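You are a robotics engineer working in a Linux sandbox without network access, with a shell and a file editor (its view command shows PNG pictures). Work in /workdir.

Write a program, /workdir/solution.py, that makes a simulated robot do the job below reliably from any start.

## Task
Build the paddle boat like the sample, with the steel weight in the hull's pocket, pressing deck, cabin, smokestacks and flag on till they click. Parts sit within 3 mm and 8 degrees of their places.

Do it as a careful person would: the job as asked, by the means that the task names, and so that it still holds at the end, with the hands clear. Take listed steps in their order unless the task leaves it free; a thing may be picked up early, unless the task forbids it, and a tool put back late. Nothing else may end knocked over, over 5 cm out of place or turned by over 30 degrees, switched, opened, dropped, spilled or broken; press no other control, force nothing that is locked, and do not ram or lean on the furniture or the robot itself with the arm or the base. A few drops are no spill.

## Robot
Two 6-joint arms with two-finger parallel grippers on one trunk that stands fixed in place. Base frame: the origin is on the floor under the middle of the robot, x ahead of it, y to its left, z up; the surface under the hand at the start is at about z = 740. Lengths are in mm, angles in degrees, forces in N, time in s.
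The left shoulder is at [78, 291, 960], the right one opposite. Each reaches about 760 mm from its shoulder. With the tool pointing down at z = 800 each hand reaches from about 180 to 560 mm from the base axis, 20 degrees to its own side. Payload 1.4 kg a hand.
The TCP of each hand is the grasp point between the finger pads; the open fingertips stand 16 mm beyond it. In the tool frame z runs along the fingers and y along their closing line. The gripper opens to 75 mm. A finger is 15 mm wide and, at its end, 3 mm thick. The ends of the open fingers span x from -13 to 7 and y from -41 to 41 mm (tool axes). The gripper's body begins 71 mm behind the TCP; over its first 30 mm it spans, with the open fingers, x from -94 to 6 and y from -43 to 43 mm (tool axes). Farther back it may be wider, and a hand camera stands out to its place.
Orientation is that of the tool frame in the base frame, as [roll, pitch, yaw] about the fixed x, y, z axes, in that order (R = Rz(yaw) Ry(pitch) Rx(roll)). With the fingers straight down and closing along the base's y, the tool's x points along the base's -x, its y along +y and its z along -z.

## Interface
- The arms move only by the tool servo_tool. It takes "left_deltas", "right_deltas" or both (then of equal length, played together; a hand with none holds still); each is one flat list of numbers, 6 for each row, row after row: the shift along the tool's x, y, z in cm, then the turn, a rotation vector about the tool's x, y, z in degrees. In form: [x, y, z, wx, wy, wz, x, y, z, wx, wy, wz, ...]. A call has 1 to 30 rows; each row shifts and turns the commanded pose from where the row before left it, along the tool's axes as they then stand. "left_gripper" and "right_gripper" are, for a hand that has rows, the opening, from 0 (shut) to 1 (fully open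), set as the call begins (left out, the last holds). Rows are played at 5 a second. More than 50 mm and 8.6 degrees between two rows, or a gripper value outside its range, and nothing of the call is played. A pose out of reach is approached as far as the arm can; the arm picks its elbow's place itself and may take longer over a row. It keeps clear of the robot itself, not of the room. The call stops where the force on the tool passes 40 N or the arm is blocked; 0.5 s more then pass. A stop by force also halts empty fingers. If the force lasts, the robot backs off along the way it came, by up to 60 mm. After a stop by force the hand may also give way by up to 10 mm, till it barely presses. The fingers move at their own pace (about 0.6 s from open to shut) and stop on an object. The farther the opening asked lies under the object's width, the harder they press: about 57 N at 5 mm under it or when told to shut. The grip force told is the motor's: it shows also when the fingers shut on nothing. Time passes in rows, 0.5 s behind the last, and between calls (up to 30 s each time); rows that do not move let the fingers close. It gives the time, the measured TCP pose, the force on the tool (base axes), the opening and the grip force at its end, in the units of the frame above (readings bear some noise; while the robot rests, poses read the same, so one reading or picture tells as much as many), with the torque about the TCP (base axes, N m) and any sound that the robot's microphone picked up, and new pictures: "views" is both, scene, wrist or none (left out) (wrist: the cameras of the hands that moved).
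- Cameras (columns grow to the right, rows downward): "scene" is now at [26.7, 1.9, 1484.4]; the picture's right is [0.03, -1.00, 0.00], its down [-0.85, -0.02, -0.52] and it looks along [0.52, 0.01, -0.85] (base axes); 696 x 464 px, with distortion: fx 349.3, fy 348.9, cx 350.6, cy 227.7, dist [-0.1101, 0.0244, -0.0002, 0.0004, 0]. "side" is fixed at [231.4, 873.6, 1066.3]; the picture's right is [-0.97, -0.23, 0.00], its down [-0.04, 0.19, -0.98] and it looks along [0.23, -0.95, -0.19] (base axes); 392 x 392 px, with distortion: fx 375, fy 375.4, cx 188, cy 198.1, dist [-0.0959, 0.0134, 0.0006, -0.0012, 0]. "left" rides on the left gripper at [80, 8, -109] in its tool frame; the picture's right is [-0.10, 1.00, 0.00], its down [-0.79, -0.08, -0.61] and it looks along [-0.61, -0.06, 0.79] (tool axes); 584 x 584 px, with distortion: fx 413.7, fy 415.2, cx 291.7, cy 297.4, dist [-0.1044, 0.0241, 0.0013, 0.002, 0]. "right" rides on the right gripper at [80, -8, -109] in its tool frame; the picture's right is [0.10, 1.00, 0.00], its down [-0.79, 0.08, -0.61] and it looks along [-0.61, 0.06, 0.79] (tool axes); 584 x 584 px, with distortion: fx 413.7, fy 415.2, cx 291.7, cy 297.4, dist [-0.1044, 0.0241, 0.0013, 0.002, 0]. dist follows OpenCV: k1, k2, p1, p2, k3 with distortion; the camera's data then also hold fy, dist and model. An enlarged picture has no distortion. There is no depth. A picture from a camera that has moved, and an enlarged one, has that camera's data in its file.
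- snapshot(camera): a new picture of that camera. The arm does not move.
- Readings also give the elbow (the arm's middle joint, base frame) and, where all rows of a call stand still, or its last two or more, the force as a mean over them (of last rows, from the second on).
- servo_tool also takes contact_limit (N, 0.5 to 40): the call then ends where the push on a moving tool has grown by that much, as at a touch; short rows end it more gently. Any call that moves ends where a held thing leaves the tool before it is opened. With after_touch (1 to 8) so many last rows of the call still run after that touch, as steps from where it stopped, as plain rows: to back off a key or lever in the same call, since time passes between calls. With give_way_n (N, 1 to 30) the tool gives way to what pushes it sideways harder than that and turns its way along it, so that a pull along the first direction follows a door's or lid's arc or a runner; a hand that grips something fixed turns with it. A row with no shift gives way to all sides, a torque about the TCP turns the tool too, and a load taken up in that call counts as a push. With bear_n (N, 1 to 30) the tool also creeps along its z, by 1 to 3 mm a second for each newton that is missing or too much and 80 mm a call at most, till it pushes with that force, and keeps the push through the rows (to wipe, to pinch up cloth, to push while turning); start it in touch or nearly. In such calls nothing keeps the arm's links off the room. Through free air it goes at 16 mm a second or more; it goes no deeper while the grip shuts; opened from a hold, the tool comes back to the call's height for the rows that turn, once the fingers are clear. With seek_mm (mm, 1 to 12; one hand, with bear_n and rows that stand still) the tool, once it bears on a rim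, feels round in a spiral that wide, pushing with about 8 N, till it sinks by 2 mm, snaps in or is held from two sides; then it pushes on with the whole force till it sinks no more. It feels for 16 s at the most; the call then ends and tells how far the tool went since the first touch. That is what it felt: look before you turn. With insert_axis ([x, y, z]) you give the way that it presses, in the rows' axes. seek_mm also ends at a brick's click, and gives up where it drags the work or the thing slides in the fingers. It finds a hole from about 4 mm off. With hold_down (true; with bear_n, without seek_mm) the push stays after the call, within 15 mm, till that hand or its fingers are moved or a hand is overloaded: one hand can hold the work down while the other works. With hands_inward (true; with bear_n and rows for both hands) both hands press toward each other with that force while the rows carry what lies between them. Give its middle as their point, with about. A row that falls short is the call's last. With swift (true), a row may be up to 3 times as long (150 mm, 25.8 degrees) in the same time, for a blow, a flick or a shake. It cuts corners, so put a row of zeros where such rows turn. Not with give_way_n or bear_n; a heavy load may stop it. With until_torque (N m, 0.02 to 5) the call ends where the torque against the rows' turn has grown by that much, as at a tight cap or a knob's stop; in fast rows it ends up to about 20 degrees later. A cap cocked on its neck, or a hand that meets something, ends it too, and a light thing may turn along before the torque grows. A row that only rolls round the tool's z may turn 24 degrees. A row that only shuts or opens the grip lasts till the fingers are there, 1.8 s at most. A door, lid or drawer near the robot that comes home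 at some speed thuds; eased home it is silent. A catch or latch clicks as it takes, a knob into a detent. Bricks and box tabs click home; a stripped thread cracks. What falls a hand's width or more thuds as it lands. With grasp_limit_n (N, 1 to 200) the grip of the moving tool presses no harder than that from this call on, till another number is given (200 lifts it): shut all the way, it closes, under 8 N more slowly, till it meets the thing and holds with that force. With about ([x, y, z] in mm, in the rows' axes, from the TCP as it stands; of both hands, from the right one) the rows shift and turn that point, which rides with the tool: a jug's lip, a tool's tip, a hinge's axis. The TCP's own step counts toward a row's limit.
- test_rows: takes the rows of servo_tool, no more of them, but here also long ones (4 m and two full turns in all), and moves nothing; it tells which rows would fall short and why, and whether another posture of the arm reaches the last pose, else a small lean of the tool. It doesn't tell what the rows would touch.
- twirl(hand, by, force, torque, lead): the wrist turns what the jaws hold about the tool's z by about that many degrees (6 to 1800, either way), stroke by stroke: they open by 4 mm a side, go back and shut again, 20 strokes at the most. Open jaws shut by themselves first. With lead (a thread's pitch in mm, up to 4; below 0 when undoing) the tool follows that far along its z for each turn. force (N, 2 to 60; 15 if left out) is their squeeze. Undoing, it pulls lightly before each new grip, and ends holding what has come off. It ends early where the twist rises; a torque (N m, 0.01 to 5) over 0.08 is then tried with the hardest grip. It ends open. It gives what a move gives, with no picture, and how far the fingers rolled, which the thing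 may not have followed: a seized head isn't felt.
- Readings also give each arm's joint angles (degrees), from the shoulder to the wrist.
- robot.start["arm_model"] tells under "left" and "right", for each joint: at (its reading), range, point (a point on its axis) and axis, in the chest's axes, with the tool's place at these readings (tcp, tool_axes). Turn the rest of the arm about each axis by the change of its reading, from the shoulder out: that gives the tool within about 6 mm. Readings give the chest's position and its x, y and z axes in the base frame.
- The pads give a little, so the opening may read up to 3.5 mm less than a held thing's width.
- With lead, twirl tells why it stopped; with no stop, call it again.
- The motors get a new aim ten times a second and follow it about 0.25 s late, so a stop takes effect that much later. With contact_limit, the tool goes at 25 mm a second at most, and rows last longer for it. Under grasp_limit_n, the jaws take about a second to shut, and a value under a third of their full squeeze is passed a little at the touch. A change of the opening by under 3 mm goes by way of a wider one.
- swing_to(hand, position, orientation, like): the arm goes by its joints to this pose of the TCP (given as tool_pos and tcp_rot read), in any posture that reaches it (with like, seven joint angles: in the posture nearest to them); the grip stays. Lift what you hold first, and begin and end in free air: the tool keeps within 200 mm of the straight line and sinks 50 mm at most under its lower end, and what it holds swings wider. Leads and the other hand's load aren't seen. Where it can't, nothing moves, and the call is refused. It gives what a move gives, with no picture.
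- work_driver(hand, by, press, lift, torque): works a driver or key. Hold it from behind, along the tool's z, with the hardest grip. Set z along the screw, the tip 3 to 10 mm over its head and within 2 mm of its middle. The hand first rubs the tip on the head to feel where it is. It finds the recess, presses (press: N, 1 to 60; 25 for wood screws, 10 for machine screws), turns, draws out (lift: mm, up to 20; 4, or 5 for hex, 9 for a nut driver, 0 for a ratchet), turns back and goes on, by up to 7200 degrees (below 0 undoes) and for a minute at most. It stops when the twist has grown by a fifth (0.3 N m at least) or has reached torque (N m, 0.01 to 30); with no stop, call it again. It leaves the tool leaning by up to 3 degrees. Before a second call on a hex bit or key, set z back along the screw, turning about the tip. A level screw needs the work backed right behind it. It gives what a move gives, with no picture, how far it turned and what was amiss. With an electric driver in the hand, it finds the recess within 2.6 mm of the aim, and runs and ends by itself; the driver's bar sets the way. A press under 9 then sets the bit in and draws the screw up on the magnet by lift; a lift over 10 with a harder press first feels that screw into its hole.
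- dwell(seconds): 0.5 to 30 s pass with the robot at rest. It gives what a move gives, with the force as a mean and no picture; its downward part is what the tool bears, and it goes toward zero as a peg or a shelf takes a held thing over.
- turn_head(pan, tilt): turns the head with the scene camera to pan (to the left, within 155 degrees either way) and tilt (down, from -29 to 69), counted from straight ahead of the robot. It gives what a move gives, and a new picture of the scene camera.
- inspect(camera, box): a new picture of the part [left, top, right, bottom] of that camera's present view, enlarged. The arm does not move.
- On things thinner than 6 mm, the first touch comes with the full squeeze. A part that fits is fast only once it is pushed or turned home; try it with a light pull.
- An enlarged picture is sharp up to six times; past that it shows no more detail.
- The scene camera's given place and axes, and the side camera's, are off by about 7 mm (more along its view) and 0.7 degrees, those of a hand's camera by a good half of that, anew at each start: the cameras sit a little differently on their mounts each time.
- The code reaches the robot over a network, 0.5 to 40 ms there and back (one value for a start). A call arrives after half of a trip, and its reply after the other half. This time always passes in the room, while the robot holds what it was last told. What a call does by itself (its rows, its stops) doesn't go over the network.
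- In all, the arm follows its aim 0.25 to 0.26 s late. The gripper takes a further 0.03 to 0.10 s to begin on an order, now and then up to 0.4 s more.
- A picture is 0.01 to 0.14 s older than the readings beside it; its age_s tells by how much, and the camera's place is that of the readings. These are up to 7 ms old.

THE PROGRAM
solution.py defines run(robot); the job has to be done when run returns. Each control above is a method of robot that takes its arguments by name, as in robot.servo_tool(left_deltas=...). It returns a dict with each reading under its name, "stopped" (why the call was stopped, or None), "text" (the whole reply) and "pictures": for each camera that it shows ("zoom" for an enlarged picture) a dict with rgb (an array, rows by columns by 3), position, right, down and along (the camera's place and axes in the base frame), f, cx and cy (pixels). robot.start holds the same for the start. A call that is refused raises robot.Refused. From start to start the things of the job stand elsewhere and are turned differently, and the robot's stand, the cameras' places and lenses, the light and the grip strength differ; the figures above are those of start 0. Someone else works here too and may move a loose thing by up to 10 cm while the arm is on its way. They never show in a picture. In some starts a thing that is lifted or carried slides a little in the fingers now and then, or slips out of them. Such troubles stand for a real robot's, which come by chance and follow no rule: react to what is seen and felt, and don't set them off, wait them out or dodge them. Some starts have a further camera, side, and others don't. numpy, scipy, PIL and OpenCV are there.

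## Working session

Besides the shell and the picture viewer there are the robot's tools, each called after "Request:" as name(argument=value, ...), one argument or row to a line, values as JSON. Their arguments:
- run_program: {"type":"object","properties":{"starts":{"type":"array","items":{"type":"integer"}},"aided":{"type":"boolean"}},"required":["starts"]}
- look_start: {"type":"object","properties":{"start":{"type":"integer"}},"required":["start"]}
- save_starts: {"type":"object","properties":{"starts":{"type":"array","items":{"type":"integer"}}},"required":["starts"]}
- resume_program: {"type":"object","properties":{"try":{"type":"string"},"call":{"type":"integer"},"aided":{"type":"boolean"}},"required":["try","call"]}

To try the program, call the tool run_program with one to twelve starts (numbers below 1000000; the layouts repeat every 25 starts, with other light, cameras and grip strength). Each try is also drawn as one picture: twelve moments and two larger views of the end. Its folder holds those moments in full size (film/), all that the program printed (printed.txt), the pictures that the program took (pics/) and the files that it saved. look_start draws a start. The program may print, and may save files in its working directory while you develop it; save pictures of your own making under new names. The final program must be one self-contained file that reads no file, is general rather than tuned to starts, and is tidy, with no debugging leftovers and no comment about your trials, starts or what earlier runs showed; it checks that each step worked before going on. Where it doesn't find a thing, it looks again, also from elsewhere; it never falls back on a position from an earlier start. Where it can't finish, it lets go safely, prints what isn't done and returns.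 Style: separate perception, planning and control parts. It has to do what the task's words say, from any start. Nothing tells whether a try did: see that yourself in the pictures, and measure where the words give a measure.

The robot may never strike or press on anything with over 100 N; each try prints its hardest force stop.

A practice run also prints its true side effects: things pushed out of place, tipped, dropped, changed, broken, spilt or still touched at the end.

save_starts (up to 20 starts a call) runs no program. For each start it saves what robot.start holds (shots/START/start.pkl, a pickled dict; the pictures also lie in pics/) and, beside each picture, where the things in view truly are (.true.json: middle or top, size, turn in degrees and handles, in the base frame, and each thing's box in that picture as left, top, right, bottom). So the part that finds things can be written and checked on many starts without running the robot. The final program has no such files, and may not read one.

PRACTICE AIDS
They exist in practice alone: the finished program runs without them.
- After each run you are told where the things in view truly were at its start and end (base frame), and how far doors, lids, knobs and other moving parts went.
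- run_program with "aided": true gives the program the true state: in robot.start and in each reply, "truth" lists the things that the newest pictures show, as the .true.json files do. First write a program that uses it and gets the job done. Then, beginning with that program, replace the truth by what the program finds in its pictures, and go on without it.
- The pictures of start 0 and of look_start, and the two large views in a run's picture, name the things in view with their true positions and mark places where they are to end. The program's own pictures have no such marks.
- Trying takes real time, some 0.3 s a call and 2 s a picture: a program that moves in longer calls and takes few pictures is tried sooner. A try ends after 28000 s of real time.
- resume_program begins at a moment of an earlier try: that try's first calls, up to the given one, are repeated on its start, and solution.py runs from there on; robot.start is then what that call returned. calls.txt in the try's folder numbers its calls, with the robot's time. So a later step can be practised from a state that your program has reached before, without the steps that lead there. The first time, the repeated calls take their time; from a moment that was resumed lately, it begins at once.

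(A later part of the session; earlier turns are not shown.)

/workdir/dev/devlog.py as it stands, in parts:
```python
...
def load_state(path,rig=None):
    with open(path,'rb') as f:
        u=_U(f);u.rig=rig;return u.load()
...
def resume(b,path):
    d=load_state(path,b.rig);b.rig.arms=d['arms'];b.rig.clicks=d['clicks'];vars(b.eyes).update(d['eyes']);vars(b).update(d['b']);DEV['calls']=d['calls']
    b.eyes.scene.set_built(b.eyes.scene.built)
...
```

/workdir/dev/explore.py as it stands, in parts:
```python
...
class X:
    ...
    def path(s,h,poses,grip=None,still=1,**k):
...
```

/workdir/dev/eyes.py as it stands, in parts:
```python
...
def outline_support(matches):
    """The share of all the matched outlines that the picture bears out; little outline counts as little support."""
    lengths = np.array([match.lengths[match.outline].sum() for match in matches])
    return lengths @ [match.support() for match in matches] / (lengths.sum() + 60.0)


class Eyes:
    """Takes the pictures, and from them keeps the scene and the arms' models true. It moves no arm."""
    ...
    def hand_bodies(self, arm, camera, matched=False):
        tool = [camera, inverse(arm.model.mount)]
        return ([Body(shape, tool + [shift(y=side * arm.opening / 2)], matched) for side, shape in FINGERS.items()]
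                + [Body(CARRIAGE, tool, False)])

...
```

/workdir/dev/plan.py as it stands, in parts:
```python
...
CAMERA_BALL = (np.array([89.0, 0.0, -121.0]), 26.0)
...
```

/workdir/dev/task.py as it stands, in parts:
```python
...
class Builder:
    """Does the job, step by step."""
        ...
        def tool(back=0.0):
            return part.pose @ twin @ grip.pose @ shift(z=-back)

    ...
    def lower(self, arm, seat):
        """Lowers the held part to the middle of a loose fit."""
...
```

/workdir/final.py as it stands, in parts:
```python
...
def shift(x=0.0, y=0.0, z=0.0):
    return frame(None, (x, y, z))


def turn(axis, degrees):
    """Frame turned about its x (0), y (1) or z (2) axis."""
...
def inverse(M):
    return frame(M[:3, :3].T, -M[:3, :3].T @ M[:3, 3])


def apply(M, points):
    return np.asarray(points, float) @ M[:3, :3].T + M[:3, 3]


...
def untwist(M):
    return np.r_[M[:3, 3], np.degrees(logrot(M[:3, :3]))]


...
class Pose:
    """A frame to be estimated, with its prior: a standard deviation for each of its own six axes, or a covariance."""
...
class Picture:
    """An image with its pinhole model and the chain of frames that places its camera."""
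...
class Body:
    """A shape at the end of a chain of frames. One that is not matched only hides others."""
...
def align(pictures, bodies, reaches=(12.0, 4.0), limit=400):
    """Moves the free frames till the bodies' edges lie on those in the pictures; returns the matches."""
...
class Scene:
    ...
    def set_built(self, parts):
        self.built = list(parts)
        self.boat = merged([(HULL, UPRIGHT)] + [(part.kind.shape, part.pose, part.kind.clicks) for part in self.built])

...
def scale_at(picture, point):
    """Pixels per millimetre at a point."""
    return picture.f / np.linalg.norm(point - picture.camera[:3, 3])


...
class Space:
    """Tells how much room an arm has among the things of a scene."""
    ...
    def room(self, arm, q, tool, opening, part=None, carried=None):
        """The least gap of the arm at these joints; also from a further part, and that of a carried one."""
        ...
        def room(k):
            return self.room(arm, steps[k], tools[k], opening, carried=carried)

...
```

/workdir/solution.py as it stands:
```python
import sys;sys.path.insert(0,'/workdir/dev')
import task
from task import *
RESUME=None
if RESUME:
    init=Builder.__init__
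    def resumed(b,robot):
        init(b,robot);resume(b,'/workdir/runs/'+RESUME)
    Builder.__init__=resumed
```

```bash
cd /workdir; cat dev/models.py dev/see.py
```

```text
from dataclasses import dataclass
from shapes import *

# All places are in the hull's frame: origin on the board under its middle, x to the bow, y away from the robot.
BOARD_HEIGHT = 752.0
BOARD, TABLE = (-371.0, 383.0, -135.0, 119.5), (-393.0, 490.0, -178.0, 170.0)
TABLE_TOP = -12.0
STAND = (-400.0, 157.0, -385.0, 385.0, 865.0, 915.0)    # the robot's own plate, in the base frame
SAMPLE = shift(249.0, 70.0)
HALF_OUTLINE = np.array([(-77, 21), (-69, 29), (23, 29), (51, 21), (71, 8), (77, 2)], float)
OUTLINE = np.vstack([HALF_OUTLINE * [1, -1], HALF_OUTLINE[::-1]])
AXLE_X = -19.0


def hull_shape():
    shape, inner = Shape(3.0), inset(OUTLINE, 3.0)
    foot, floor, notch, flare, top = 0.6, 3.4, 16.6, 25.0, 27.6
    shape.slab(OUTLINE, foot, floor, BLUE)
    shape.rim(OUTLINE, foot, BLUE, up=-1.0)
    shape.corners(OUTLINE, foot, top, BLUE)
    shape.rim(inner, floor, BLUE, outward=-1.0)
    for a, b, c, d in zip(OUTLINE, np.roll(OUTLINE, -1, 0), np.roll(inner, -1, 0), inner):
        normal = np.array([b[1] - a[1], a[0] - b[0], 0])
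        if a[1] != b[1]:
            shape.slab([a, b, c, d], foot, top, BLUE)
            shape.edge([*a, top], [*b, top], [0, 0, 1], normal, BLUE)
            shape.edge([*d, top], [*c, top], [0, 0, 1], -normal, BLUE)
            continue
        shape.slab(rectangle(AXLE_X - 4, AXLE_X + 4, a[1], d[1]), foot, notch, BLUE)
        for ends in ((a, d), (b, c)):
            side = np.sign(ends[0][0] - AXLE_X)
            cut = [(AXLE_X + 7.3 * side, top), (AXLE_X + 4 * side, flare), (AXLE_X + 4 * side, notch), (AXLE_X, notch)]
            shape.solid([[x, end[1], z] for end in ends
                         for x, z in cut[:2] + [(cut[1][0], foot), (end[0], foot), (end[0], top)]], BLUE)
            for end, facing in zip(ends, (normal, -normal)):
                for (x0, z0), (x1, z1) in zip([(end[0], top)] + cut, cut):
                    shape.edge([x0, end[1], z0], [x1, end[1], z1], [side * (z1 - z0), 0, side * (x0 - x1)], facing, BLUE)
    bracket = np.array([(23.4, -12.4), (23.4, 12.4), (12.3, 12.4), (12.3, 9.7), (20.7, 9.7), (20.7, -9.7),
                        (12.3, -9.7), (12.3, -12.4)])
    for side in (-1, 1):
        shape.rim(bracket * side + [AXLE_X, 0], 7.3, BLUE)
        for wall in (rectangle(20.7, 23.4, -12.4, 12.4), rectangle(12.3, 20.7, 9.7, 12.4), rectangle(12.3, 20.7, -12.4, -9.7)):
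            shape.slab(wall * side + [AXLE_X, 0], foot, 7.3, BLUE)
        shape.slab(rectangle(77.5, 84, -14, 14) * side, 0, 8, WOOD)
        for x in (-56, 14):
            shape.slab(rectangle(x - 9, x + 9, 29.5 * side, 36.5 * side), 0, 8, WOOD)
    return shape.done()


def weight_shape():
    shape = Shape()
    corners = np.array([(x, y, z) for x in (-1, 1) for y in (-1, 1) for z in (-1, 1)])
    shape.polyhedron(np.vstack([corners * ((20, 9, 5.5) - 0.6 * bevel) for bevel in 1 - np.eye(3)]), STEEL)
    return shape.done()


def axle_shape():
    shape = Shape(2.5)
    shape.lathe([(3, -32), (3, 32)], STEEL, turn(0, -90), sides=16)
    for end in (turn(0, -90), turn(0, 90)):
        shape.lathe([(18, 32), (18, 34)], RED, end, sides=32)
        shape.lathe([(18, 44), (18, 46)], RED, end, sides=32)
        shape.solid(apply(end, [[16 * np.cos(a), 16 * np.sin(a), z] for a in np.arange(8) * np.pi / 4 for z in (32, 46)]), RED)
    return shape.done()


def deck_shape():
    shape = Shape(3.0)
    shape.prism(OUTLINE, -2, 0, WHITE)
    shape.slab(inset(OUTLINE, 3.5), -6, -2, WHITE)
    shape.prism(rectangle(-28.8, 14.8, -13.9, 13.9), 0, 11.7, WHITE, rooted=True)
    shape.lathe(peg(3.9, 0, 17.7, (1.1, 1.5)), WHITE, shift(-59), rooted=True, sides=16)
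    shape.lathe(peg(3.0, 0, 8.8, (1.1, 1.5)), WHITE, shift(45), rooted=True, sides=16)
    return shape.done()


def ring_shape():
    shape = Shape()
    shape.lathe([(12, -5), (14, -3), (14, 3), (12, 5), (7.5, 5), (5.5, 3), (5.5, -3), (7.5, -5)], ORANGE, hollow=True, sides=32)
    return shape.done()


def cabin_shape():
    shape = Shape(2.5)
    shape.prism(rectangle(-25.9, 25.9, -18, 18), 0.4, 21.8, YELLOW)
    shape.prism(rectangle(-28, 28, -20, 20), 21.8, 23.7, YELLOW)
    for side in (-1, 1):
        shape.lathe(peg(3.9, 23.7, 32.2, (1.15, 2.1)), YELLOW, shift(15 * side), rooted=True, sides=12)
        for x in (-14, 0, 14):
            shape.disc(shift(x, 18.4 * side, 13.1) @ turn(0, -90 * side), 4.65, NAVY)
        for y in (-7, 7):
            shape.disc(shift(26.3 * side, y, 13.1) @ turn(1, 90 * side), 4.65, NAVY)
    return shape.done()


def stack_shape():
    shape = Shape()
    shape.lathe([(8.9, 0.1), (8.9, 21.9)], RED, sides=32)
    shape.lathe([(9.47, 21.9), (9.47, 26.7), (9.1, 27.05)], BLACK, sides=32)
    return shape.done()


def flag_shape():
    shape = Shape()
    shape.lathe([(8.05, 0.1), (8.05, 14.9)], WHITE)
    shape.lathe(peg(2.0, 14.9, 47, (0.8, 1.0)), WHITE, rooted=True, sides=16)
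    shape.polyhedron([[x, y, z] for y in (-1, 1) for x, z in ((1.5, 29.1), (1.5, 45.1), (21.3, 38.1))], GREEN)
    return shape.done()


def fittings_shape():
    """The low things that are fixed to the board, and the next kit's board."""
    shape = Shape()
    shape.slab(rectangle(TABLE[0] - 60, TABLE[0], *BOARD[2:]), TABLE_TOP, 0, WOOD)
    for x in (-296, -272):
        shape.slab(rectangle(x - 2.5, x + 2.5, -97, -3), 0, 3, WOOD)
    shape.slab(rectangle(272, 279, -63, -56), 0, 7, WOOD)
    shape.slab(rectangle(233, 305, -1, 17), 0, 0.2, WHITE)
    return shape.done()


# A finger's sections along the tool's z: z, front x, back x, and inner and outer y beyond half the opening.
FINGER = np.array([(-60, 8.3, -92.8, 2.8, 23.6), (-50, 7.9, -66.1, 2.1, 21.4), (-35, 7.5, -46.9, 1.2, 15.5),
                   (-20, 7.3, -35.2, 0.76, 9.2), (-8, 6.8, -25.4, 0.3, 5.75), (2, 6.9, -17.3, -0.1, 4.2),
                   (10, 7.0, -10.6, 0.0, 2.7), (15.8, 5.7, -5.1, 0.0, 2.5)])


def finger_shape(side):
    shape = Shape()
    rings = [np.array([[front, side * inner, z], [front, side * outer, z], [back, side * outer, z], [back, side * inner, z]])
             for z, front, back, inner, outer in FINGER]
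    for a, b in zip(rings, rings[1:]):
        shape.solid(np.vstack([a, b]), GREY)
        faces = [np.array([a[k - 1], a[k], b[k], b[k - 1]]) for k in range(4)]
        normals = [np.cross(f[2] - f[0], f[3] - f[1]) for f in faces]
        normals = [n * np.sign(n @ (f.mean(0) - np.vstack([a, b]).mean(0))) for n, f in zip(normals, faces)]
        for k in range(4):
            shape.edge(a[k], b[k], normals[k], normals[(k + 1) % 4], GREY, count=6)
            if b is rings[-1]:
                shape.edge(b[k - 1], b[k], normals[k], [0, 0, 1], GREY, count=3)
    return shape.done()


def carriage_shape():
    shape = Shape()
    shape.slab(rectangle(-95, 11, -70, 70), -105, -57, GREY)
    return shape.done()


def turns(axis, step):
    return [turn(axis, a) for a in range(0, 360, step)]


UPRIGHT = np.eye(4)


@dataclass(eq=False)
class Hold:
    """A place on a part for the two pads, described with the part turned as it lies."""
    headings: tuple     # of the closing line, from y
    width: float
    band: tuple         # the heights between which the pads touch
    tips: float         # the height that the fingertips reach down to
    at: tuple = (0, 0)
    cost: float = 0.0
    firm: bool = True   # false where the hold only serves to move the part to a better place
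    rest: np.ndarray = None


@dataclass(eq=False)
class Kind:
    """What the parts of one kind share."""
    name: str
    shape: Shape
    twins: np.ndarray               # the turns that leave it the same
    rests: tuple = (UPRIGHT,)       # the ways in which it can lie
    folds: int = 1                  # how often its outline repeats in a full turn when upright; 0 if it is round
    spot: tuple = ()                # the colour that it is found by, and the middle of that colour
    areas: tuple = ()               # the least and the most of that colour that shows, in square millimetres
    faces: tuple = ()               # for pale parts: rest, outline and middle of the face that is then on top
    tries: int = 3                  # how many guesses at a sighting are worth refining
    blur: float = 0.4               # how wide its edges look
    plain: float = 0.72             # the score of a fit from which on no better one is sought
    holds: tuple = ()
    skews: tuple = (0,)             # how far it may be left to the shutting pads to turn it
    lean_limit: float = 0.0         # how far it may lean when let go, and still fall into its rest
    lead: float = 0.0               # the depth of its fit
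    play: float = 0.8               # how far off it may come to its fit
    hover: float = 5.0              # how far over its fit it is lined up
    chamfered: bool = True
    clicks: bool = False
    axis: int = None                # the axis that it is round about, if any

    def headings(self, rest):
        folds = self.folds if rest is UPRIGHT else 1
        return range(0, 360 // folds, 15) if folds else [0]

    def lean(self, M):
        """The angle between a pose and the nearest way to lie flat."""
        ups = np.array([rest[2, :3] for rest in self.rests]) @ self.twins[:, :3, :3]
        return np.degrees(np.arccos(min(1.0, (ups @ M[2, :3]).max())))


def both(first, second):
    return np.array([a @ b for a in first for b in second])


ALL_ROUND = tuple(range(0, 360, 15))
HULL, FITTINGS, CARRIAGE = hull_shape(), fittings_shape(), carriage_shape()
FINGERS = {side: finger_shape(side) for side in (-1, 1)}
ON_EDGE, ON_END, LYING_DOWN = turn(0, 90), turn(1, 85), turn(1, 88.7)
FALLEN_FLAG = tuple(turn(1, 90) @ turn(2, a) for a in (-70, 70, 180))
WEIGHT = Kind("steel weight", weight_shape(), both(turns(2, 180), turns(0, 180)), (UPRIGHT, ON_EDGE), 2, tries=4,
              blur=1.2, plain=0.93,
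              faces=((UPRIGHT, rectangle(-20, 20, -9, 9), (0, 0, 5.5)), (ON_EDGE, rectangle(-20, 20, -5.5, 5.5), (0, 9, 0))),
              holds=(Hold((0,), 18, (-5.5, 5.5), -2.5),
                     Hold((90,), 40, (-5.5, 5.5), 0.7, cost=0.5),
                     Hold((90,), 40, (-5.5, 5.5), -3.0, cost=0.3),
                     Hold((90,), 40, (-9, 9), 0.0, cost=0.5, firm=False, rest=ON_EDGE),
                     Hold((0,), 11, (-9, 9), 0.0, cost=0.5, firm=False, rest=ON_EDGE)),
              skews=(0, -15, 15, -30, 30), lean_limit=40.0, lead=4.0, play=1.1, chamfered=False)
AXLE = Kind("paddle wheel axle", axle_shape(), both(turns(2, 180), turns(1, 10)), spot=(RED, (0, 39, 0)), areas=(250, 1500),
            tries=2, holds=(Hold((90,), 6, (-1, 1), -3.8), Hold((90,), 36, (-2, 2), -6.0, (0, 39), 4.0)), lead=25.6, play=1.6, axis=1)
DECK = Kind("deck", deck_shape(), UPRIGHT[None], faces=((UPRIGHT, OUTLINE, (0, 0, 0)),),
            holds=(Hold((0, 180), 28, (0, 11), 2.6, (-7, 0)),
                   Hold((90, 270), 44, (0, 11), 2.6, (-7, 0)),
                   Hold(ALL_ROUND, 8, (0, 16), 3.0, (-59, 0), 2.5, False),
                   Hold(ALL_ROUND, 6, (0, 7), 1.8, (45, 0), 3.5, False)),
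            lean_limit=30.0, lead=4.0, hover=9.0, clicks=True)
RING = Kind("life ring", ring_shape(), both(turns(0, 180), turns(2, 15)), folds=0, spot=(ORANGE, (0, 0, 0)), areas=(150, 1100),
            holds=(Hold((0,), 28, (-3, 3), -2.4), Hold((0,), 28, (-3, 3), -0.5, cost=0.8)),
            lean_limit=30.0, lead=18.0, play=1.4, axis=2)
CABIN = Kind("cabin", cabin_shape(), np.array(turns(2, 180)), (UPRIGHT, turn(0, 85), ON_END), 2,
             spot=(YELLOW, (0, 0, 14)), areas=(500, 4000),
             holds=(Hold((0,), 40, (21, 24), 11.0),
                    Hold((90,), 56, (21, 24), 13.0, cost=0.3),
                    Hold(ALL_ROUND, 8, (24, 30), 26.0, (15, 0), 2.5, False),
                    Hold((90, 270), 56, (-18, 18), 0.0, (0, -20), 1.0, False, turn(0, 85)),
                    Hold((0, 180), 40, (-26, 26), 8.0, (20, 0), 1.0, False, ON_END)),
             lean_limit=25.0, lead=12.0, clicks=True)
STACK = Kind("smokestack", stack_shape(), np.array(turns(2, 15)), (UPRIGHT, LYING_DOWN), 0, spot=(RED, (0, 0, 10)), areas=(25, 600),
             holds=(Hold((0,), 19, (0, 27), 9.0),
                    Hold((0,), 19, (0, 27), 16.0, cost=0.4),
                    Hold((0, 180), 19, (-2, 2), -4.5, (20, 0), 1.0, False, LYING_DOWN),
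                    Hold((90, 270), 27, (-8, 8), 0.0, (13.5, 0), 1.5, False, LYING_DOWN)),
             lean_limit=15.0, lead=8.5, clicks=True, axis=2)
FLAG = Kind("flag", flag_shape(), UPRIGHT[None], (UPRIGHT,) + FALLEN_FLAG, spot=(GREEN, (8, 0, 37.5)), areas=(8, 260), tries=8,
            holds=(Hold(ALL_ROUND, 16, (0, 15), 3.0),
                   Hold(ALL_ROUND, 16, (0, 15), 7.5, cost=0.8),
                   *(Hold((0, 180), 16, (-2, 2), -4.0, (x, 0), 1.0, False, rest) for rest in FALLEN_FLAG for x in (9, 13))),
            lean_limit=15.0, lead=9.0, clicks=True)
DECK_TOP, ROOF_TOP = 30.0, 54.0
BUILD_ORDER = [(WEIGHT, shift(AXLE_X, 0, 8.5)), (AXLE, shift(AXLE_X, 0, 20)), (DECK, shift(z=DECK_TOP)),
               (RING, shift(-59, 0, DECK_TOP + 5)), (CABIN, shift(-7, 0, DECK_TOP)), (STACK, shift(-22, 0, ROOF_TOP)),
               (STACK, shift(8, 0, ROOF_TOP)), (FLAG, shift(45, 0, DECK_TOP))]
SAMPLE_BOAT = merged([(HULL, SAMPLE)] + [(kind.shape, SAMPLE @ seat) for kind, seat in BUILD_ORDER[1:]])
EMPTY_HULL = Kind("hull", HULL, UPRIGHT[None], spot=(BLUE, (-5, 0, 14)), areas=(3000, 13000))
from scene import *

SURE = 0.55                                 # the least score of a find
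LYING = (4.0, 4.0, 0.8, 1.0, 1.0, 10.0)     # how far a part at rest may lie off a guess
LEANING = (4.0, 4.0, 3.0, 7.0, 7.0, 10.0)   # the same for one that leans


def whiteness(rgb):
    """The colour cast of a picture, from its pale pixels."""
    pixels = rgb[::4, ::4].reshape(-1, 3).astype(float)
    top, low = pixels.max(1), pixels.min(1)
    saturation = (top - low) / (top + low + 1)
    lit = (low > 70) & (top < 250)
    if lit.sum() < 50:
        return np.ones(3)
    pale = pixels[lit & (saturation <= max(0.14, np.percentile(saturation[lit], 15)))]
    return np.median(pale / pale.mean(1, keepdims=True), axis=0)


def mosaic(tiles):
    """Joins enlarged pictures from one viewpoint into one picture's data."""
    pictures = [Picture(tile) for tile in tiles]
    along = unit(sum(p.reported[:3, 2] for p in pictures))
    right = unit(np.cross(pictures[0].reported[:3, 1], along))
    axes = np.array([right, np.cross(along, right), along]).T
    f = float(np.median([p.f for p in pictures]))
    warps = [np.diag([f, f, 1.0]) @ axes.T @ p.reported[:3, :3]
             @ np.linalg.inv([[p.f, 0, p.centre[0]], [0, p.f, p.centre[1]], [0, 0, 1]]) for p in pictures]
    corners = np.vstack([cv2.perspectiveTransform(rectangle(0, p.size[0], 0, p.size[1])[None], warp)[0]
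                         for p, warp in zip(pictures, warps)])
    low = corners.min(0)
    size = tuple(int(n) for n in corners.max(0) - low)
    total = np.zeros((size[1], size[0], 4), np.float32)
    for p, warp in zip(pictures, warps):
        fade = np.outer(*[np.clip(np.minimum(np.arange(n), np.arange(n)[::-1]) / 25.0, 0.001, 1) for n in p.size[::-1]])
        layer = np.dstack([p.rgb * fade[..., None], fade]).astype(np.float32)
        total += cv2.warpPerspective(layer, np.array([[1, 0, -low[0]], [0, 1, -low[1]], [0, 0, 1]]) @ warp, size)
    return dict(rgb=(total[..., :3] / np.maximum(total[..., 3:], 1e-6)).astype(np.uint8), f=f,
                cx=PIXEL_ORIGIN - low[0], cy=PIXEL_ORIGIN - low[1], position=tiles[0]["position"],
                right=axes[:, 0], down=axes[:, 1], along=along)


def outlines(picture, bodies, grow=0):
    """The pixels that the bodies cover."""
    mask = np.zeros(picture.size[::-1], np.uint8)
    for body in bodies:
        M = inverse(picture.camera) @ body.place
        for solid in body.shape.solids:
            local = apply(M, solid[1])
            if local[:, 2].min() > 10:
                cv2.fillConvexPoly(mask, cv2.convexHull(picture.pixels(local).round().astype(np.int32)), 1)
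    return cv2.dilate(mask, np.ones((2 * grow + 1,) * 2, np.uint8)) > 0


def on_level(picture, pixels, height):
    """Where the rays of these pixels meet a level plane."""
    camera = picture.camera
    rays = picture.rays(pixels) @ camera[:3, :3].T
    return camera[:3, 3] + rays * ((height - camera[2, 3]) / np.minimum(rays[..., 2:], -1e-3))


def scale_at(picture, point):
    """Pixels per millimetre at a point."""
    return picture.f / np.linalg.norm(point - picture.camera[:3, 3])


class Finder:
    """Finds parts in one picture whose camera is placed. With a level given, they lie on that plane."""

    def __init__(self, picture, known, level=None):
        self.picture, self.known, self.level = picture, list(known), level
        self.masks, self.matches = {}, []

    def mask(self, colour):
        if colour not in self.masks:
            self.masks[colour] = likeness(self.picture.image, colour) > 0.5
        return self.masks[colour]

    def overlap(self, kind, poses, centre=None):
        """For each pose, how well the part's colour in the picture fills the place where it would show.

        With a blob's centre given, each pose in the list is first slid onto it."""
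        picture, colour = self.picture, kind.spot[0]
        corners = picture.project(np.vstack([apply(M, kind.shape.vertices) for M in poses]))
        low, high = corners.min(0), corners.max(0)
        low, high = np.maximum(low - 0.12 * (high - low), 0), np.minimum(high + 0.12 * (high - low), picture.size - 1)
        if (high - low).min() < 3:
            return np.zeros(len(poses))
        stride = max(1, int(np.sqrt((high - low).prod() / 2500)))
        pixels = np.stack(np.meshgrid(*[np.arange(int(a), int(b), stride) for a, b in zip(low, high)]), -1).reshape(-1, 2)
        behind, other, _ = cast(picture, self.known, pixels)
        seen = self.mask(colour)[pixels[:, 1], pixels[:, 0]]
        shares = []

        def shown(M):
            depth, met, _ = cast(picture, [Body(kind.shape, [M])], pixels)
            return (met == colour) & (depth < behind)

        for k, M in enumerate(poses):
            due = shown(M)
            if centre is not None and kind.shape.radius < 40 and due.any():
                height = apply(M, kind.spot[1])[2]
                poses[k] = shift(*(on_level(picture, centre, height) - on_level(picture, pixels[due].mean(0), height))) @ M
                due = shown(poses[k])
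            counted = (other != colour) | due
            shares.append((due & seen).sum() / (((due | seen) & counted).sum() + 1.0))
        return np.array(shares)

    def placed(self, kind, turned, point, pixel):
        """The resting poses of a turned part that put one of its points behind a pixel."""
        height = apply(turned, point)[2] - apply(turned, kind.shape.vertices)[:, 2].min()

        def behind_pixel(M, z):
            return shift(*(on_level(self.picture, pixel, z) - apply(M, point))) @ M

        start = behind_pixel(turned, height + (self.level or 0.0) - 3.0 * (self.level is None))
        return [behind_pixel(M, apply(M, point)[2]) for M in resting(kind.shape, start, self.level)]

    def colour_guesses(self, kind):
        colour, point = kind.spot
        picture = self.picture
        free = self.mask(colour) & ~outlines(picture, [b for b in self.known if any(s[2] == colour for s in b.shape.solids)], 3)
        free = cv2.morphologyEx(free.astype(np.uint8), cv2.MORPH_CLOSE, np.ones((5, 5), np.uint8))
        _, _, stats, centres = cv2.connectedComponentsWithStats(free)
        guesses = []
        for area, centre in sorted(zip(stats[1:, 4], centres[1:]), key=lambda blob: -blob[0])[:10]:
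            where = on_level(picture, centre, point[2] + (self.level or 0.0))
            size = area / scale_at(picture, where) ** 2
            if not kind.areas[0] < size < kind.areas[1] or (self.level is None and not within(TABLE, where, 10.0)):
                continue
            poses, odds = [], []
            for rest in kind.rests:
                for yaw in kind.headings(rest):
                    found = self.placed(kind, turn(2, yaw) @ rest, point, centre)
                    poses, odds = poses + found, odds + [0.05 * (rest is UPRIGHT)] * len(found)
            rating = self.overlap(kind, poses, centre)
            guesses += [poses[k] for k in np.argsort(-rating - odds)[:kind.tries] if rating[k] > 0.2]
        return guesses

    def edge_guesses(self, kind, cell=1.25):
        """Slides the outline of the part's top face over the edges in a view from straight above."""
        picture = self.picture
        area = on_level(picture, rectangle(0, picture.size[0], 0, picture.size[1]), 0.0)[:, :2]
        low = np.maximum(area.min(0), [TABLE[0], TABLE[2]]) - 15
        high = np.minimum(area.max(0), [TABLE[1], TABLE[3]]) + 15
        if (high - low).min() < 30:
            return []
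        x, y = np.meshgrid(*[np.arange(a, b, cell) for a, b in zip(low, high)])
        points = np.stack([x, y, np.full_like(x, 6.0)], -1)
        pixels = picture.project(points)
        blur = max(0.3, 0.4 * cell * scale_at(picture, points.mean((0, 1))))
        maps = pixels.astype(np.float32)
        top = cv2.remap(cv2.GaussianBlur(picture.image, (0, 0), blur), maps[..., 0], maps[..., 1], cv2.INTER_LINEAR)
        free = cv2.remap((~outlines(picture, self.known, 2)).astype(np.float32), maps[..., 0], maps[..., 1], cv2.INTER_NEAREST)
        free *= picture.inside(pixels, 4) * (top.max(2) > 25)
        shades = np.log(top + 20)
        shades = np.dstack([shades.mean(2), shades[..., 0] - shades[..., 2]])
        gx, gy = (cv2.Sobel(shades, cv2.CV_32F, *order) / 8 for order in ((1, 0), (0, 1)))
        gx, gy = (np.take_along_axis(g, np.hypot(gx, gy).argmax(2)[..., None], 2)[..., 0] for g in (gx, gy))
        steep = np.hypot(gx, gy)
        strength, facing = free * steep ** 2 / (steep ** 2 + 0.025 ** 2), np.arctan2(gy, gx)
        fields = [cv2.GaussianBlur(cv2.dilate(strength * np.cos(facing - k * np.pi / 12) ** 8, np.ones((2, 2), np.uint8)),
                                   (0, 0), 0.8) for k in range(12)]
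        pale = likeness(top, kind.shape.solids[0][2]) * free
        pad = int(kind.shape.radius / cell) + 2
        fields, pale = [np.pad(f, pad) for f in fields], np.pad(pale, pad)

        def mean_at(layers, offsets):
            steps = np.round(offsets / cell).astype(int) + pad
            return sum(f[j:j + x.shape[0], i:i + x.shape[1]] for f, (i, j) in zip(layers, steps)) / len(steps)

        guesses = []
        for rest, face, point in kind.faces:
            rim = Shape(np.ptp(face[:, 0]) / 12)
            rim.rim(face, 0, WHITE)
            rim.slab(face, 0, 1, WHITE)
            rim.done()
            best, best_yaw = np.zeros_like(x), np.zeros_like(x)
            for yaw in range(0, 360 // kind.folds, 2 + 2 * kind.folds):
                R = turn(2, yaw)[:2, :2]
                normals = rim.normal_b[:, :2] @ R.T
                bins = np.round(np.arctan2(normals[:, 1], normals[:, 0]) * 12 / np.pi).astype(int) % 12
                offsets = rim.points[:, :2] @ R.T
                rating = mean_at([fields[k] for k in bins], offsets) * mean_at([pale] * 8, 0.6 * offsets[::len(offsets) // 8][:8]) ** 2
                best_yaw[rating > best] = yaw
                best = np.maximum(best, rating)
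            peaks = np.argwhere((best == cv2.dilate(best, np.ones((5, 5), np.uint8))) & (best > max(0.2, 0.5 * best.max())))
            for j, i in sorted(peaks, key=lambda peak: -best[tuple(peak)])[:kind.tries]:
                for flip in range(0, 360, 180 * kind.folds):
                    guesses += self.placed(kind, turn(2, best_yaw[j, i] + flip) @ rest, point, pixels[j, i])
        return guesses

    def fit(self, kind, guess, spread=None, carrier=(), aside=(0,) * 6):
        """Refines a guess on the picture's edges and rates it from 0 to 1.

        Without a spread the part is taken to be at rest. A carried part's pose and spread are in its carrier's frame."""
        middle = apply(guess, kind.shape.centre)
        leaning = spread is None and kind.lean(guess) > 2.5
        spread = np.array(spread or (LEANING if leaning else LYING))
        pose = Pose(shift(*middle), spread)
        pose.M = pose.M @ twist(aside)
        body = Body(kind.shape, [*carrier, pose, shift(*-middle) @ guess])
        where = apply(body.place, kind.shape.centre)
        scale = scale_at(self.picture, where)
        reaches = np.geomspace(max(4.0, 1.5 * max(spread[0], 1.0) * scale), max(3.0, 0.8 * scale), 3)
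        near = [b for b in self.known
                if b.matched or b.shape.radius + 150 > np.linalg.norm(apply(b.place, b.shape.centre) - where)]
        self.matches = align([self.picture], [body] + near, reaches, limit=250)
        if not self.matches or self.matches[0].body is not body:
            return Part(kind, guess, 0.0)
        score = self.matches[0].support(max(1.5, kind.blur * scale)) * min(1.0, 2.5 * self.matches[0].exposed)
        if kind.spot:
            score = max(0.5 * (score + self.overlap(kind, [body.place])[0]), score * ramp(scale, 1.5, 2.5))
        strain = untwist(inverse(pose.prior) @ pose.M)[2:5] / spread[2:5]
        return Part(kind, compose(body.chain[-2:]), score - 0.004 * max(0.0, strain @ strain - 4.0) - 0.02 * leaning)

    def find(self, kind, count=1, least=SURE):
        """The best sightings of a kind, apart from each other."""
        guesses = [] if count < 1 else self.colour_guesses(kind) if kind.spot else self.edge_guesses(kind)
        found = []
        for part in sorted((self.fit(kind, guess) for guess in guesses), key=lambda part: -part.score):
            if part.score > least and len(found) < count and all(np.linalg.norm(part.middle - p.middle) > 17 for p in found):
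                found.append(part)
        self.known += [part.body() for part in found]
        return found


def place_head(data, base, boat):
    """Fits the head camera to the two boats. Returns its picture, the robot's base in the hull's frame and the fit's worth."""
    picture = Picture(data, white=whiteness(data["rgb"]))
    hull = Pose(np.eye(4), [20.0, 20.0, 2.0, 0.2, 0.2, 5.0])
    picture.chain = [hull, base, Pose(picture.reported, [7.0, 7.0, 10.0, 0.7, 0.7, 0.7])]
    bodies = [Body(shape, [UPRIGHT]) for shape in (boat, SAMPLE_BOAT)]
    scale = scale_at(picture, np.zeros(3))
    align([picture], bodies[:1], [12 * scale, 5 * scale, 2 * scale])
    matches = align([picture], bodies, [8 * scale, 4 * scale, 2 * scale])
    base, picture.chain = compose(picture.chain[:2]), [picture.camera]
    return picture, base, matches[0].support(2.0) if matches else 0.0


def recentre(picture, camera, landmarks, hand, stride=4, reach=28):
    """Turns a badly placed camera till the landmarks' colours fall on those in its picture."""
    pixels = np.stack(np.meshgrid(*[np.arange(0, n, stride) for n in picture.size]), -1)
    due = cast(picture, landmarks, pixels.reshape(-1, 2))[1].reshape(pixels.shape[:2])
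    in_view = ~outlines(picture, hand)[::stride, ::stride]
    agreement = sum(cv2.matchTemplate(np.pad((likeness(picture.image[::stride, ::stride], colour) - 0.3) * in_view, reach)
                                      .astype(np.float32), (due == colour).astype(np.float32), cv2.TM_CCORR)
                    for colour in (BLUE, RED, YELLOW))
    if (due == BLUE).any():
        middle = pixels[due == BLUE].mean(0)
        slide = (np.array(cv2.minMaxLoc(agreement)[3]) - reach) * stride
        axis = np.cross(picture.rays(middle + slide), picture.rays(middle))
        camera.M = camera.M @ frame(rotvec(axis))


def lens_pixels(lens, local):
    """Where points in a camera's frame fall in its plain, distorted picture."""
    flat = local[:, :2] / np.maximum(local[:, 2:], 1.0)
    square = np.minimum((flat ** 2).sum(1, keepdims=True), 2.0)
    return flat * (1 + lens["dist"][0] * square + lens["dist"][1] * square ** 2) * lens["f"] + [lens["cx"], lens["cy"]]
```

```bash
cd /workdir; cat t22.py t23.py lg.sh ov.py; ./lg.sh 025_start119 200 222 220 nudge; ls runs/025_start119 | head -30
```

```text
# replay sightings offline: run/vNNN
import sys,glob,time;sys.path.insert(0,'/workdir/dev')
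from task import *
import eyes as E_,devlog
from tools0 import sheet
ims=[]
def lp(tag,picture,matches,rot=True):
    im=np.ascontiguousarray(picture.rgb[...,::-1]).copy()
    for m in matches:
        u=picture.project(apply(m.body.place,m.points)); w=m.residuals(1.5)[1]
        for p,ww in zip(u,w): cv2.circle(im,tuple(int(v) for v in np.round(p*16)),18,(0,200,0) if ww>.1 else (255,0,255),-1,cv2.LINE_AA,4)
    ims.append(im[::-1,::-1].copy())
E_.log_picture=lp
def replay(v,first=None):
    d=load_state(v);sc=d['scene'];sc.set_built(sc.built);arm=d['arm']
    e=Eyes.__new__(Eyes);e.scene=sc;e.white=d['white']
    e.hand_picture=lambda arm,focus=None:(Picture(d['data'],[d['camera']],d['white'][arm.hand]),d['camera'])
    t=time.time()
    if arm.held is not None:
        if first: arm.held.score=0
        e.sight_held(arm,np.eye(4))
    else:
        part=min(sc.loose,key=lambda p:np.linalg.norm(p.middle-arm.tool[:3,3]));e.sight(arm,part);print('   lean',part.kind.lean(part.pose),part.middle)
    print('   t %.1f'%(time.time()-t))
if __name__=='__main__':
    run=None
    for a in sys.argv[1:]:
        if '_' in a: run=a;continue
        print(run,a);replay(glob.glob('runs/%s*/v%03d.pkl'%(run,int(a.rstrip('f'))))[0],a.endswith('f'))
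    sheet(ims,3 if len(ims)>4 else 2,400 if len(ims)>4 else 500)
# camera surprise vs elbow angle, over all held/boat views
import sys,glob;sys.path.insert(0,'/workdir/dev')
from task import *
from multiprocessing import Pool
def job(v):
    d=load_state(v);a=d['arm'];sc=d['scene'];sc.set_built(sc.built)
    if a.held is None: return
    cam=Pose(d['camera'].M,[8,8,8,2,2,2]);pic=Picture(d['data'],[cam],d['white'][a.hand])
    hand=Eyes.hand_bodies(None,a,cam)+[Body(a.held.kind.shape,[cam,inverse(a.model.mount),a.held.pose],False)]
    B=sc.bodies(matched=True)[:2];s=scale_at(pic,a.tool[:3,3]);best=(0,cam.M);st=cam.M
    for rc in (0,1):
        cam.M=st
        if rc: recentre(pic,cam,B,hand)
        ms=align([pic],B+hand,s*np.array([7,4,2,1,1]),250);best=max(best,(outline_support(ms),cam.M),key=lambda x:x[0])
    true=best[1]@inverse(a.model.mount)
    return v[14:],a.force,a.held.kind.name[-4:],a.q[1:4],(a.command-a.q)[1:4],'%.2f'%best[0],offset(sc.base@forward(a.hand,a.q),true)[:4]
if __name__=='__main__':
    vs=sorted(sum([glob.glob(f'runs/{a}*/v*.pkl') for a in sys.argv[1:]],[]))
    with Pool(2) as p:
        for r in p.map(job,vs):
            if r: print(*r)
#!/bin/bash
# lg.sh run from to [width] [exclude]
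grep -v -e nudge -e "  camera" -e taken -e checkpoint -e boats -e "${5:-zzzz}" runs/$1*/log.txt -h | awk -v a=${2:-0} -v b=${3:-9999} '$1>=a && $1<=b' | sed -e 's/  */ /g' -e 's/\[ /[/g' | cut -c1-${4:-150}
import cv2,glob,sys
sys.path.insert(0,'dev')
from tools0 import sheet
ims=[];run=None
for a in sys.argv[1:]:
    if '_' in a: run=a;continue
    fs=sorted(glob.glob('runs/%s*/o[0-9]*'%run),key=lambda f:abs(int(f.split('/')[-1][1:4])-int(a)));ims.append(cv2.imread(fs[0]))
sheet(ims,3 if len(ims)>4 else 2,400 if len(ims)>4 else 500)
200 302 lowered [-0.5 -0.3 -1. -0. 0.1 0. ] [1.4 -0.8 3.3]
201 303 >> heard: snap
201 303 pushed 3.00 [-0.2 -0. 0. 0. -0. -0. ] [-2.6 0.9 1.9]
203 304 placed 0.83 False [0. -0.1 -0.1 -0.1 0. 0. ]
203 304 sight cabin 0.93 [0. 0. -0. 0. 0. -0.] [89.7 86.5]
206 307 placed 0.93 False [-0.4 0.3 0.2 0. -0.1 0. ]
206 307 sight cabin 0.90 [-0. 0.2 -0.1 0.5 0.1 -0.1] [83.4 96.1]
206 307 RESULT cabin [0.1 0.7 0.1] 0.70 clicked True
206 307 PLAN smokestack left 4.09 final True w 19 43.00 43.00 [-89.3 114.4 13.4] tilt [45. 45.]
208 310 placed 0.00 False [0. 0. 0. 0. 0. 0.]
208 310 sight smokestack 0.88 [1.6 2.2 -0.6 1.3 -0.4 -0.1] [76.]
210 312 placed 0.00 False [-0. -0.4 0.1 0. -0. -0. ]
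210 312 sight smokestack 0.94 [-0.6 0.8 -0.3 0.7 -0.2 -0.2] [86.2]
212 314 settle 1 [0.4 -0.2 1. 0.2 -0.3 -0.2]
213 316 gripped 17.60 19
216 320 placed 0.21 False [-0. -1.6 0.2 0.2 -0. 0.1]
216 320 sight smokestack 0.93 [2.5 -0.2 0.2 -0. -0.8 0.1] [89.5]
218 323 settle 1 [0.1 0. 0.5 0.1 -1. 1.1]
219 323 placed 0.16 False [1.1 -0.4 0.7 -0. 0.1 0.1]
219 323 sight smokestack 0.94 [0. -0. -0. 0. -0. 0.] [91.8]
219 323 lined 4.50 [0. -0. 0.5 0.1 -1. 1.1]
221 325 placed 0.19 False [1.4 -0.5 0.5 0. 0.2 0. ]
221 325 sight smokestack 0.94 [-0. -0. -0. 0. -0. 0.] [92.1]
221 325 sunk 0.80 [0. 0.] [0.9 2.1 11.8 0.5 0.7 -1.1] [-1.3 0.4 3.3]
c027.pkl
c050.pkl
c081.pkl
c093.pkl
c113.pkl
c143.pkl
c160.pkl
c181.pkl
c206.pkl
c329.pkl
c391.pkl
c439.pkl
c474.pkl
c518.pkl
c652.pkl
c778.pkl
c840.pkl
calls.txt
film
film.png
log.txt
o012_survey.jpg
o014_boats.jpg
o014_mount.jpg
o016_boats.jpg
o019_boats.jpg
o022_boats.jpg
o022_mount.jpg
o025_boats.jpg
o027_boats.jpg
```

```bash
cd /workdir; python ov.py 025_start119 206 208 210 216 219 221; sed -n 200,222p runs/025_start119/calls.txt | cut -c1-200; ls runs/025_start119/film; grep -n "^20[6-9]\|^21[0-6]" runs/025_start119/log.txt | cut -c1-220
```

```text
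200 301.8 s servo_tool
201 302.8 s servo_tool
202 303.7 s servo_tool
203 303.7 s inspect
204 304.9 s servo_tool
205 307.0 s servo_tool
206 307.0 s inspect
207 310.1 s servo_tool
208 310.1 s inspect
209 311.6 s servo_tool
210 311.6 s inspect
211 313.4 s servo_tool
212 314.4 s servo_tool
213 315.8 s servo_tool
214 317.4 s servo_tool
215 319.8 s servo_tool
216 319.8 s inspect
217 321.6 s servo_tool
218 322.6 s servo_tool
219 322.6 s inspect
220 324.7 s servo_tool
221 324.7 s inspect
222 326.2 s servo_tool
00_0s.png
01_29s.png
02_94s.png
03_135s.png
04_195s.png
05_281s.png
06_430s.png
07_599s.png
08_741s.png
09_870s.png
10_1074s.png
11_1219s.png
324:206   307   placed 0.93 False [-0.4  0.3  0.2  0.  -0.1  0. ]
325:206   307 sight cabin 0.90 [-0.   0.2 -0.1  0.5  0.1 -0.1] [83.4 96.1]
326:206   307   camera [-0.3  0.2 -0.1 -0.  -0.1  0. ]
327:206   307 RESULT cabin [0.1 0.7 0.1] 0.70 clicked True
328:206   307 checkpoint cpu 40
329:206   307 PLAN smokestack left 4.09 final True w 19 43.00 43.00 [-89.3 114.4  13.4] tilt [45. 45.]
330:208   310   placed 0.00 False [0. 0. 0. 0. 0. 0.]
331:208   310 sight smokestack 0.88 [ 1.6  2.2 -0.6  1.3 -0.4 -0.1] [76.]
332:208   310   camera [ 0.1  0.8 -0.1 -0.1  0.   0. ]
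333:210   312   placed 0.00 False [-0.  -0.4  0.1  0.  -0.  -0. ]
334:210   312 sight smokestack 0.94 [-0.6  0.8 -0.3  0.7 -0.2 -0.2] [86.2]
335:210   312   camera [-0.   0.3 -0.  -0.  -0.   0. ]
336:211   313     nudge [-1.3 -1.9 -6.8 -0.4  0.2  0.1] [ 0.3  0.8  0.4 -0.2  0.2 -0.1]
337:212   314     nudged [ 0. 62.  0.  0. 40.  0.] [ -0.  68.   7. -14.  56.   1.]
338:212   314     nudge [ 0.4 -0.2  1.   0.2 -0.3 -0.2] [ 0.1  0.8  0.1  0.1  0.2 -0. ]
339:212   314   settle 1 [ 0.4 -0.2  1.   0.2 -0.3 -0.2]
340:213   316 gripped 17.60 19
341:216   320   placed 0.21 False [-0.  -1.6  0.2  0.2 -0.   0.1]
342:216   320 sight smokestack 0.93 [ 2.5 -0.2  0.2 -0.  -0.8  0.1] [89.5]
343:216   320   camera [0. 0. 0. 0. 0. 0.]
```

View /workdir/v/a.png

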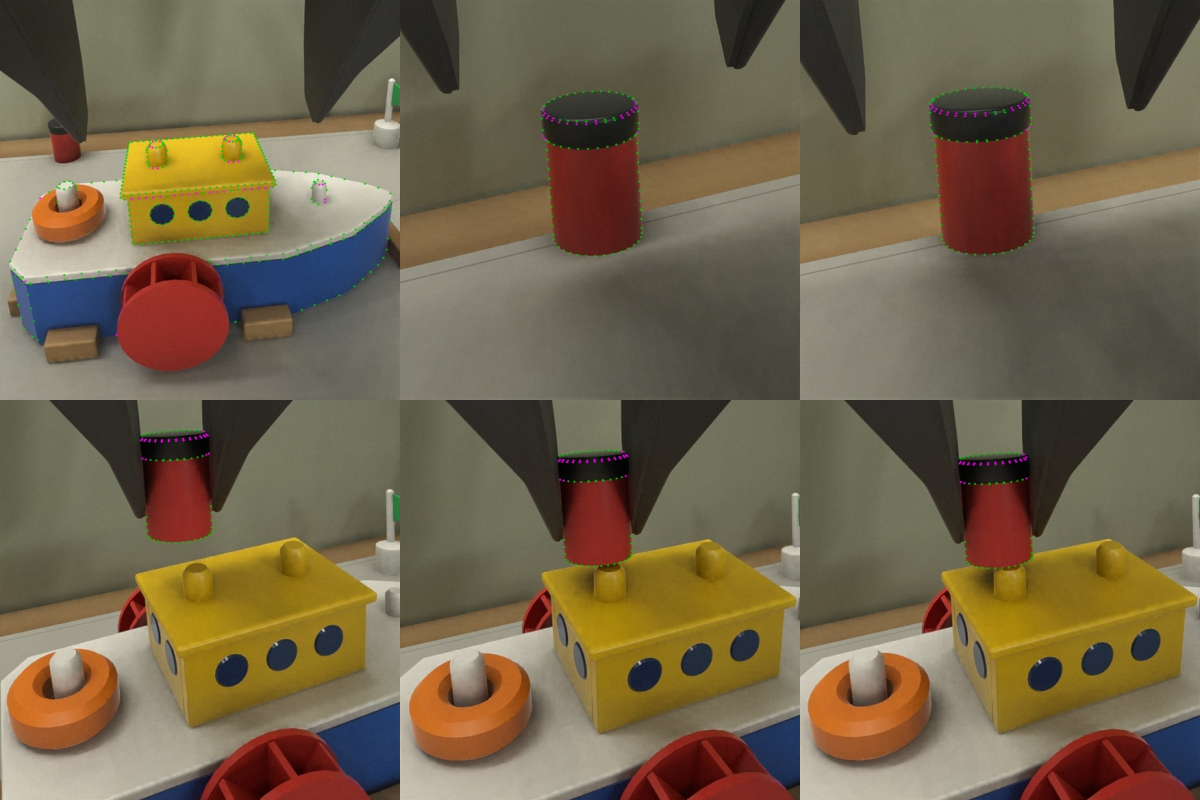

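```bash
cd /workdir; cat > t26.py <<'EOF'
# free fit of the boat (not the camera) in views
import sys,glob;sys.path.insert(0,'/workdir/dev')
from task import *
from tools0 import sheet
ims=[]
def job(v):
    d=load_state(v);a=d['arm'];sc=d['scene'];sc.set_built(sc.built)
    cam=Pose(d['camera'].M,[1,1,1,.2,.2,.2]);pic=Picture(d['data'],[cam],d['white'][a.hand])
    hand=Eyes.hand_bodies(None,a,cam)+([Body(a.held.kind.shape,[cam,inverse(a.model.mount),a.held.pose],False)] if a.held else [])
    s=scale_at(pic,a.tool[:3,3]);best=(0,None,None);st=cam.M
    for roll in (0,-8,8):
        cam.M=st
        P=Pose(np.eye(4),[3,3,3,6,3,2]);P.M=shift(y=-29*np.sign(roll))@turn(0,roll)@shift(y=29*np.sign(roll))
        ms=align([pic],[Body(sc.boat,[P])]+hand,s*np.array([7,4,2,1,1]),250)
        print(v[-8:],roll,'%.2f'%outline_support(ms),untwist(P.M))
for a in sys.argv[2:]: job(glob.glob('runs/%s*/v%03d.pkl'%(sys.argv[1],int(a)))[0])
EOF
python t26.py 025_start119 206 216 219 221
cat > /tmp/a.py <<'EOF'
import sys,glob;sys.path.insert(0,'/workdir/dev')
from task import *
for n in (208,210):
    d=load_state('/workdir/runs/025_start119/v%03d.pkl'%n);a=d['arm'];sc=d['scene'];sc.set_built(sc.built)
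    print(a.tool, a.q, a.eye, a.force)
    sp=Space(sc,[a],without=min(sc.loose,key=lambda p:np.linalg.norm(p.middle-a.tool[:3,3])))
    for z in (0,10,20,33,40): 
        T=a.tool@shift(z=z);print(z,sp.room(a,a.q,T,43.0),apply(T,CAMERA_BALL[0]))
EOF
python /tmp/a.py
```

```text
v206.pkl 0 0.74 [-0.63 -0.13 -0.14  0.    0.01  0.11]
v206.pkl -8 0.74 [-0.63 -0.13 -0.14  0.    0.01  0.11]
v206.pkl 8 0.74 [-0.63 -0.14 -0.12  0.02  0.04  0.13]
v216.pkl 0 0.56 [ 0.47  1.43  5.17  5.49 -2.15  0.15]
v216.pkl -8 0.60 [ 0.48  1.62  5.11  5.6  -2.01  0.12]
v216.pkl 8 0.60 [ 0.48  1.63  5.11  5.6  -2.02  0.12]
v219.pkl 0 0.59 [ 0.3   1.62  3.98  8.09 -0.3   0.51]
v219.pkl -8 0.43 [-0.06  0.31  4.33  5.98  0.29  0.55]
v219.pkl 8 0.59 [ 0.3   1.62  3.98  8.09 -0.3   0.5 ]
v221.pkl 0 0.56 [ 0.39  1.75  3.95  8.14 -0.43  0.53]
v221.pkl -8 0.56 [ 0.31  1.61  3.95  7.93 -0.27  0.51]
v221.pkl 8 0.56 [ 0.39  1.75  3.95  8.14 -0.43  0.53]
[[  -0.2   -0.9    0.2 -100.1]
 [  -0.7    0.3    0.7   80.2]
 [  -0.7   -0.    -0.7   54.3]
 [   0.     0.     0.     1. ]] [11.6 62.1 59.8 17.4 84.2 -4.7] [-146.9  -38.2   76.2] [-11.    2.4   0.9]
0 39.076965685230746 [-146.7  -60.8   76.8]
10 32.01020113275341 [-144.4  -54.1   69.8]
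20 24.94343658027607 [-142.2  -47.4   62.7]
33 15.756642662055539 [-139.3  -38.7   53.5]
40 10.809907475321404 [-137.8  -34.    48.6]
[[ -0.2  -0.9   0.2 -96.3]
 [ -0.7   0.3   0.7  87.3]
 [ -0.7  -0.   -0.7  42.9]
 [  0.    0.    0.    1. ]] [12.1 64.9 57.5 16.  84.2 -4.2] [-143.1  -31.4   62.8] [-7.4  1.8  1.6]
0 27.700620645755833 [-142.8  -54.1   63.2]
10 20.74219985869874 [-140.6  -47.3   56.2]
20 13.783779071641638 [-138.3  -40.4   49.2]
33 4.897169630422452 [-135.3  -31.6   40.2]
40 0.026275079482482866 [-133.8  -26.8   35.3]
```

```bash
cd /workdir; cat > /tmp/probe.py <<'EOF'
import sys;sys.path.insert(0,'/workdir/dev')
import task
from task import *
RESUME='025_start119/c206.pkl'
init=Builder.__init__
def resumed(b,robot):
    init(b,robot);resume(b,'/workdir/runs/'+RESUME)
Builder.__init__=resumed
call=Rig.call
def spy(self,control,**a):
    if control=='servo_tool' and DEV['calls']<216:
        key=[k for k in a if k.endswith('deltas')][0];rows=np.reshape(a[key],(-1,6))
        r=call(self,control,**a)
        s=self.robot.snapshot(camera='scene')
        log('TRUTH',len(rows),[t for t in s.get('truth',[]) if 'hull' in str(t).lower()][:1])
        if DEV['calls'] in (207,213):
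            z=self.robot.inspect(camera='scene',box=[150,40,450,240])
            if 'side' in self.robot.start['pictures']: self.robot.snapshot(camera='side')
        return r
    if DEV['calls']>=216: raise SystemExit
    return call(self,control,**a)
Rig.call=spy
EOF
cp /tmp/probe.py solution.py
```

```text
(no output)
```

Request:
resume_program(
  try="025_start119",
  call=206,
  aided=true,
)

```text
start 119: the program ran to its end; ended at 319 s after 20 calls; force stops 0; side effects: boat stack is still touched; picture: runs/026_start119/film.png
truly, at the start (base frame, mm): steel weight middle [448.0, -39.0, 757.0], turned -125.0 degrees; paddle wheel axle middle [473.0, 351.0, 770.0], turned -19.0 degrees; orange life ring middle [540.0, -305.0, 757.0], turned -99.0 degrees; white deck middle [617.0, 341.0, 764.0], turned 123.0 degrees; yellow cabin middle [469.0, 122.0, 768.0], turned 175.0 degrees; red smokestack middle [689.0, 146.0, 765.0], turned 142.0 degrees; red smokestack middle [426.0, -202.0, 749.0], turned -92.0 degrees; green flag middle [666.0, -74.0, 775.0], turned -153.0 degrees; red pennant middle [470.0, 495.0, 782.0], turned -90.0 degrees; red pennant middle [470.0, 558.0, 782.0], turned -90.0 degrees; yellow hopper middle [540.0, 498.0, 773.0], turned -90.0 degrees; purple pail middle [472.0, 632.0, 766.0], turned -90.0 degrees; green sieve middle [532.0, 593.0, 760.0], turned -90.0 degrees; sample boat middle [645.0, -193.0, 793.0], turned -90.0 degrees; white catch pan middle [480.0, 705.0, 760.0], turned -2.0 degrees; sample mill middle [643.0, 539.0, 878.0], turned -90.0 degrees
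truly, at the end (base frame, mm): steel weight middle [574.0, 76.0, 761.0], turned -90.0 degrees; paddle wheel axle middle [575.0, 76.0, 772.0], turned -90.0 degrees; orange life ring middle [574.0, 116.0, 788.0], turned -37.0 degrees; white deck middle [575.0, 57.0, 788.0], turned -90.0 degrees; yellow cabin middle [575.0, 64.0, 799.0], turned -90.0 degrees; red smokestack middle [689.0, 146.0, 766.0], turned 142.0 degrees; red smokestack middle [426.0, -202.0, 749.0], turned -92.0 degrees; green flag middle [666.0, -74.0, 775.0], turned -153.0 degrees; blue hull middle [575.0, 57.0, 766.0], turned -90.0 degrees; boat work board middle [567.0, 50.0, 750.0], turned -90.0 degrees; sample boat middle [645.0, -193.0, 793.0], turned -90.0 degrees; yellow hopper middle [540.0, 498.0, 773.0], turned -90.0 degrees; sample mill middle [643.0, 539.0, 878.0], turned -90.0 degrees; red pennant middle [470.0, 495.0, 782.0], turned -90.0 degrees
```

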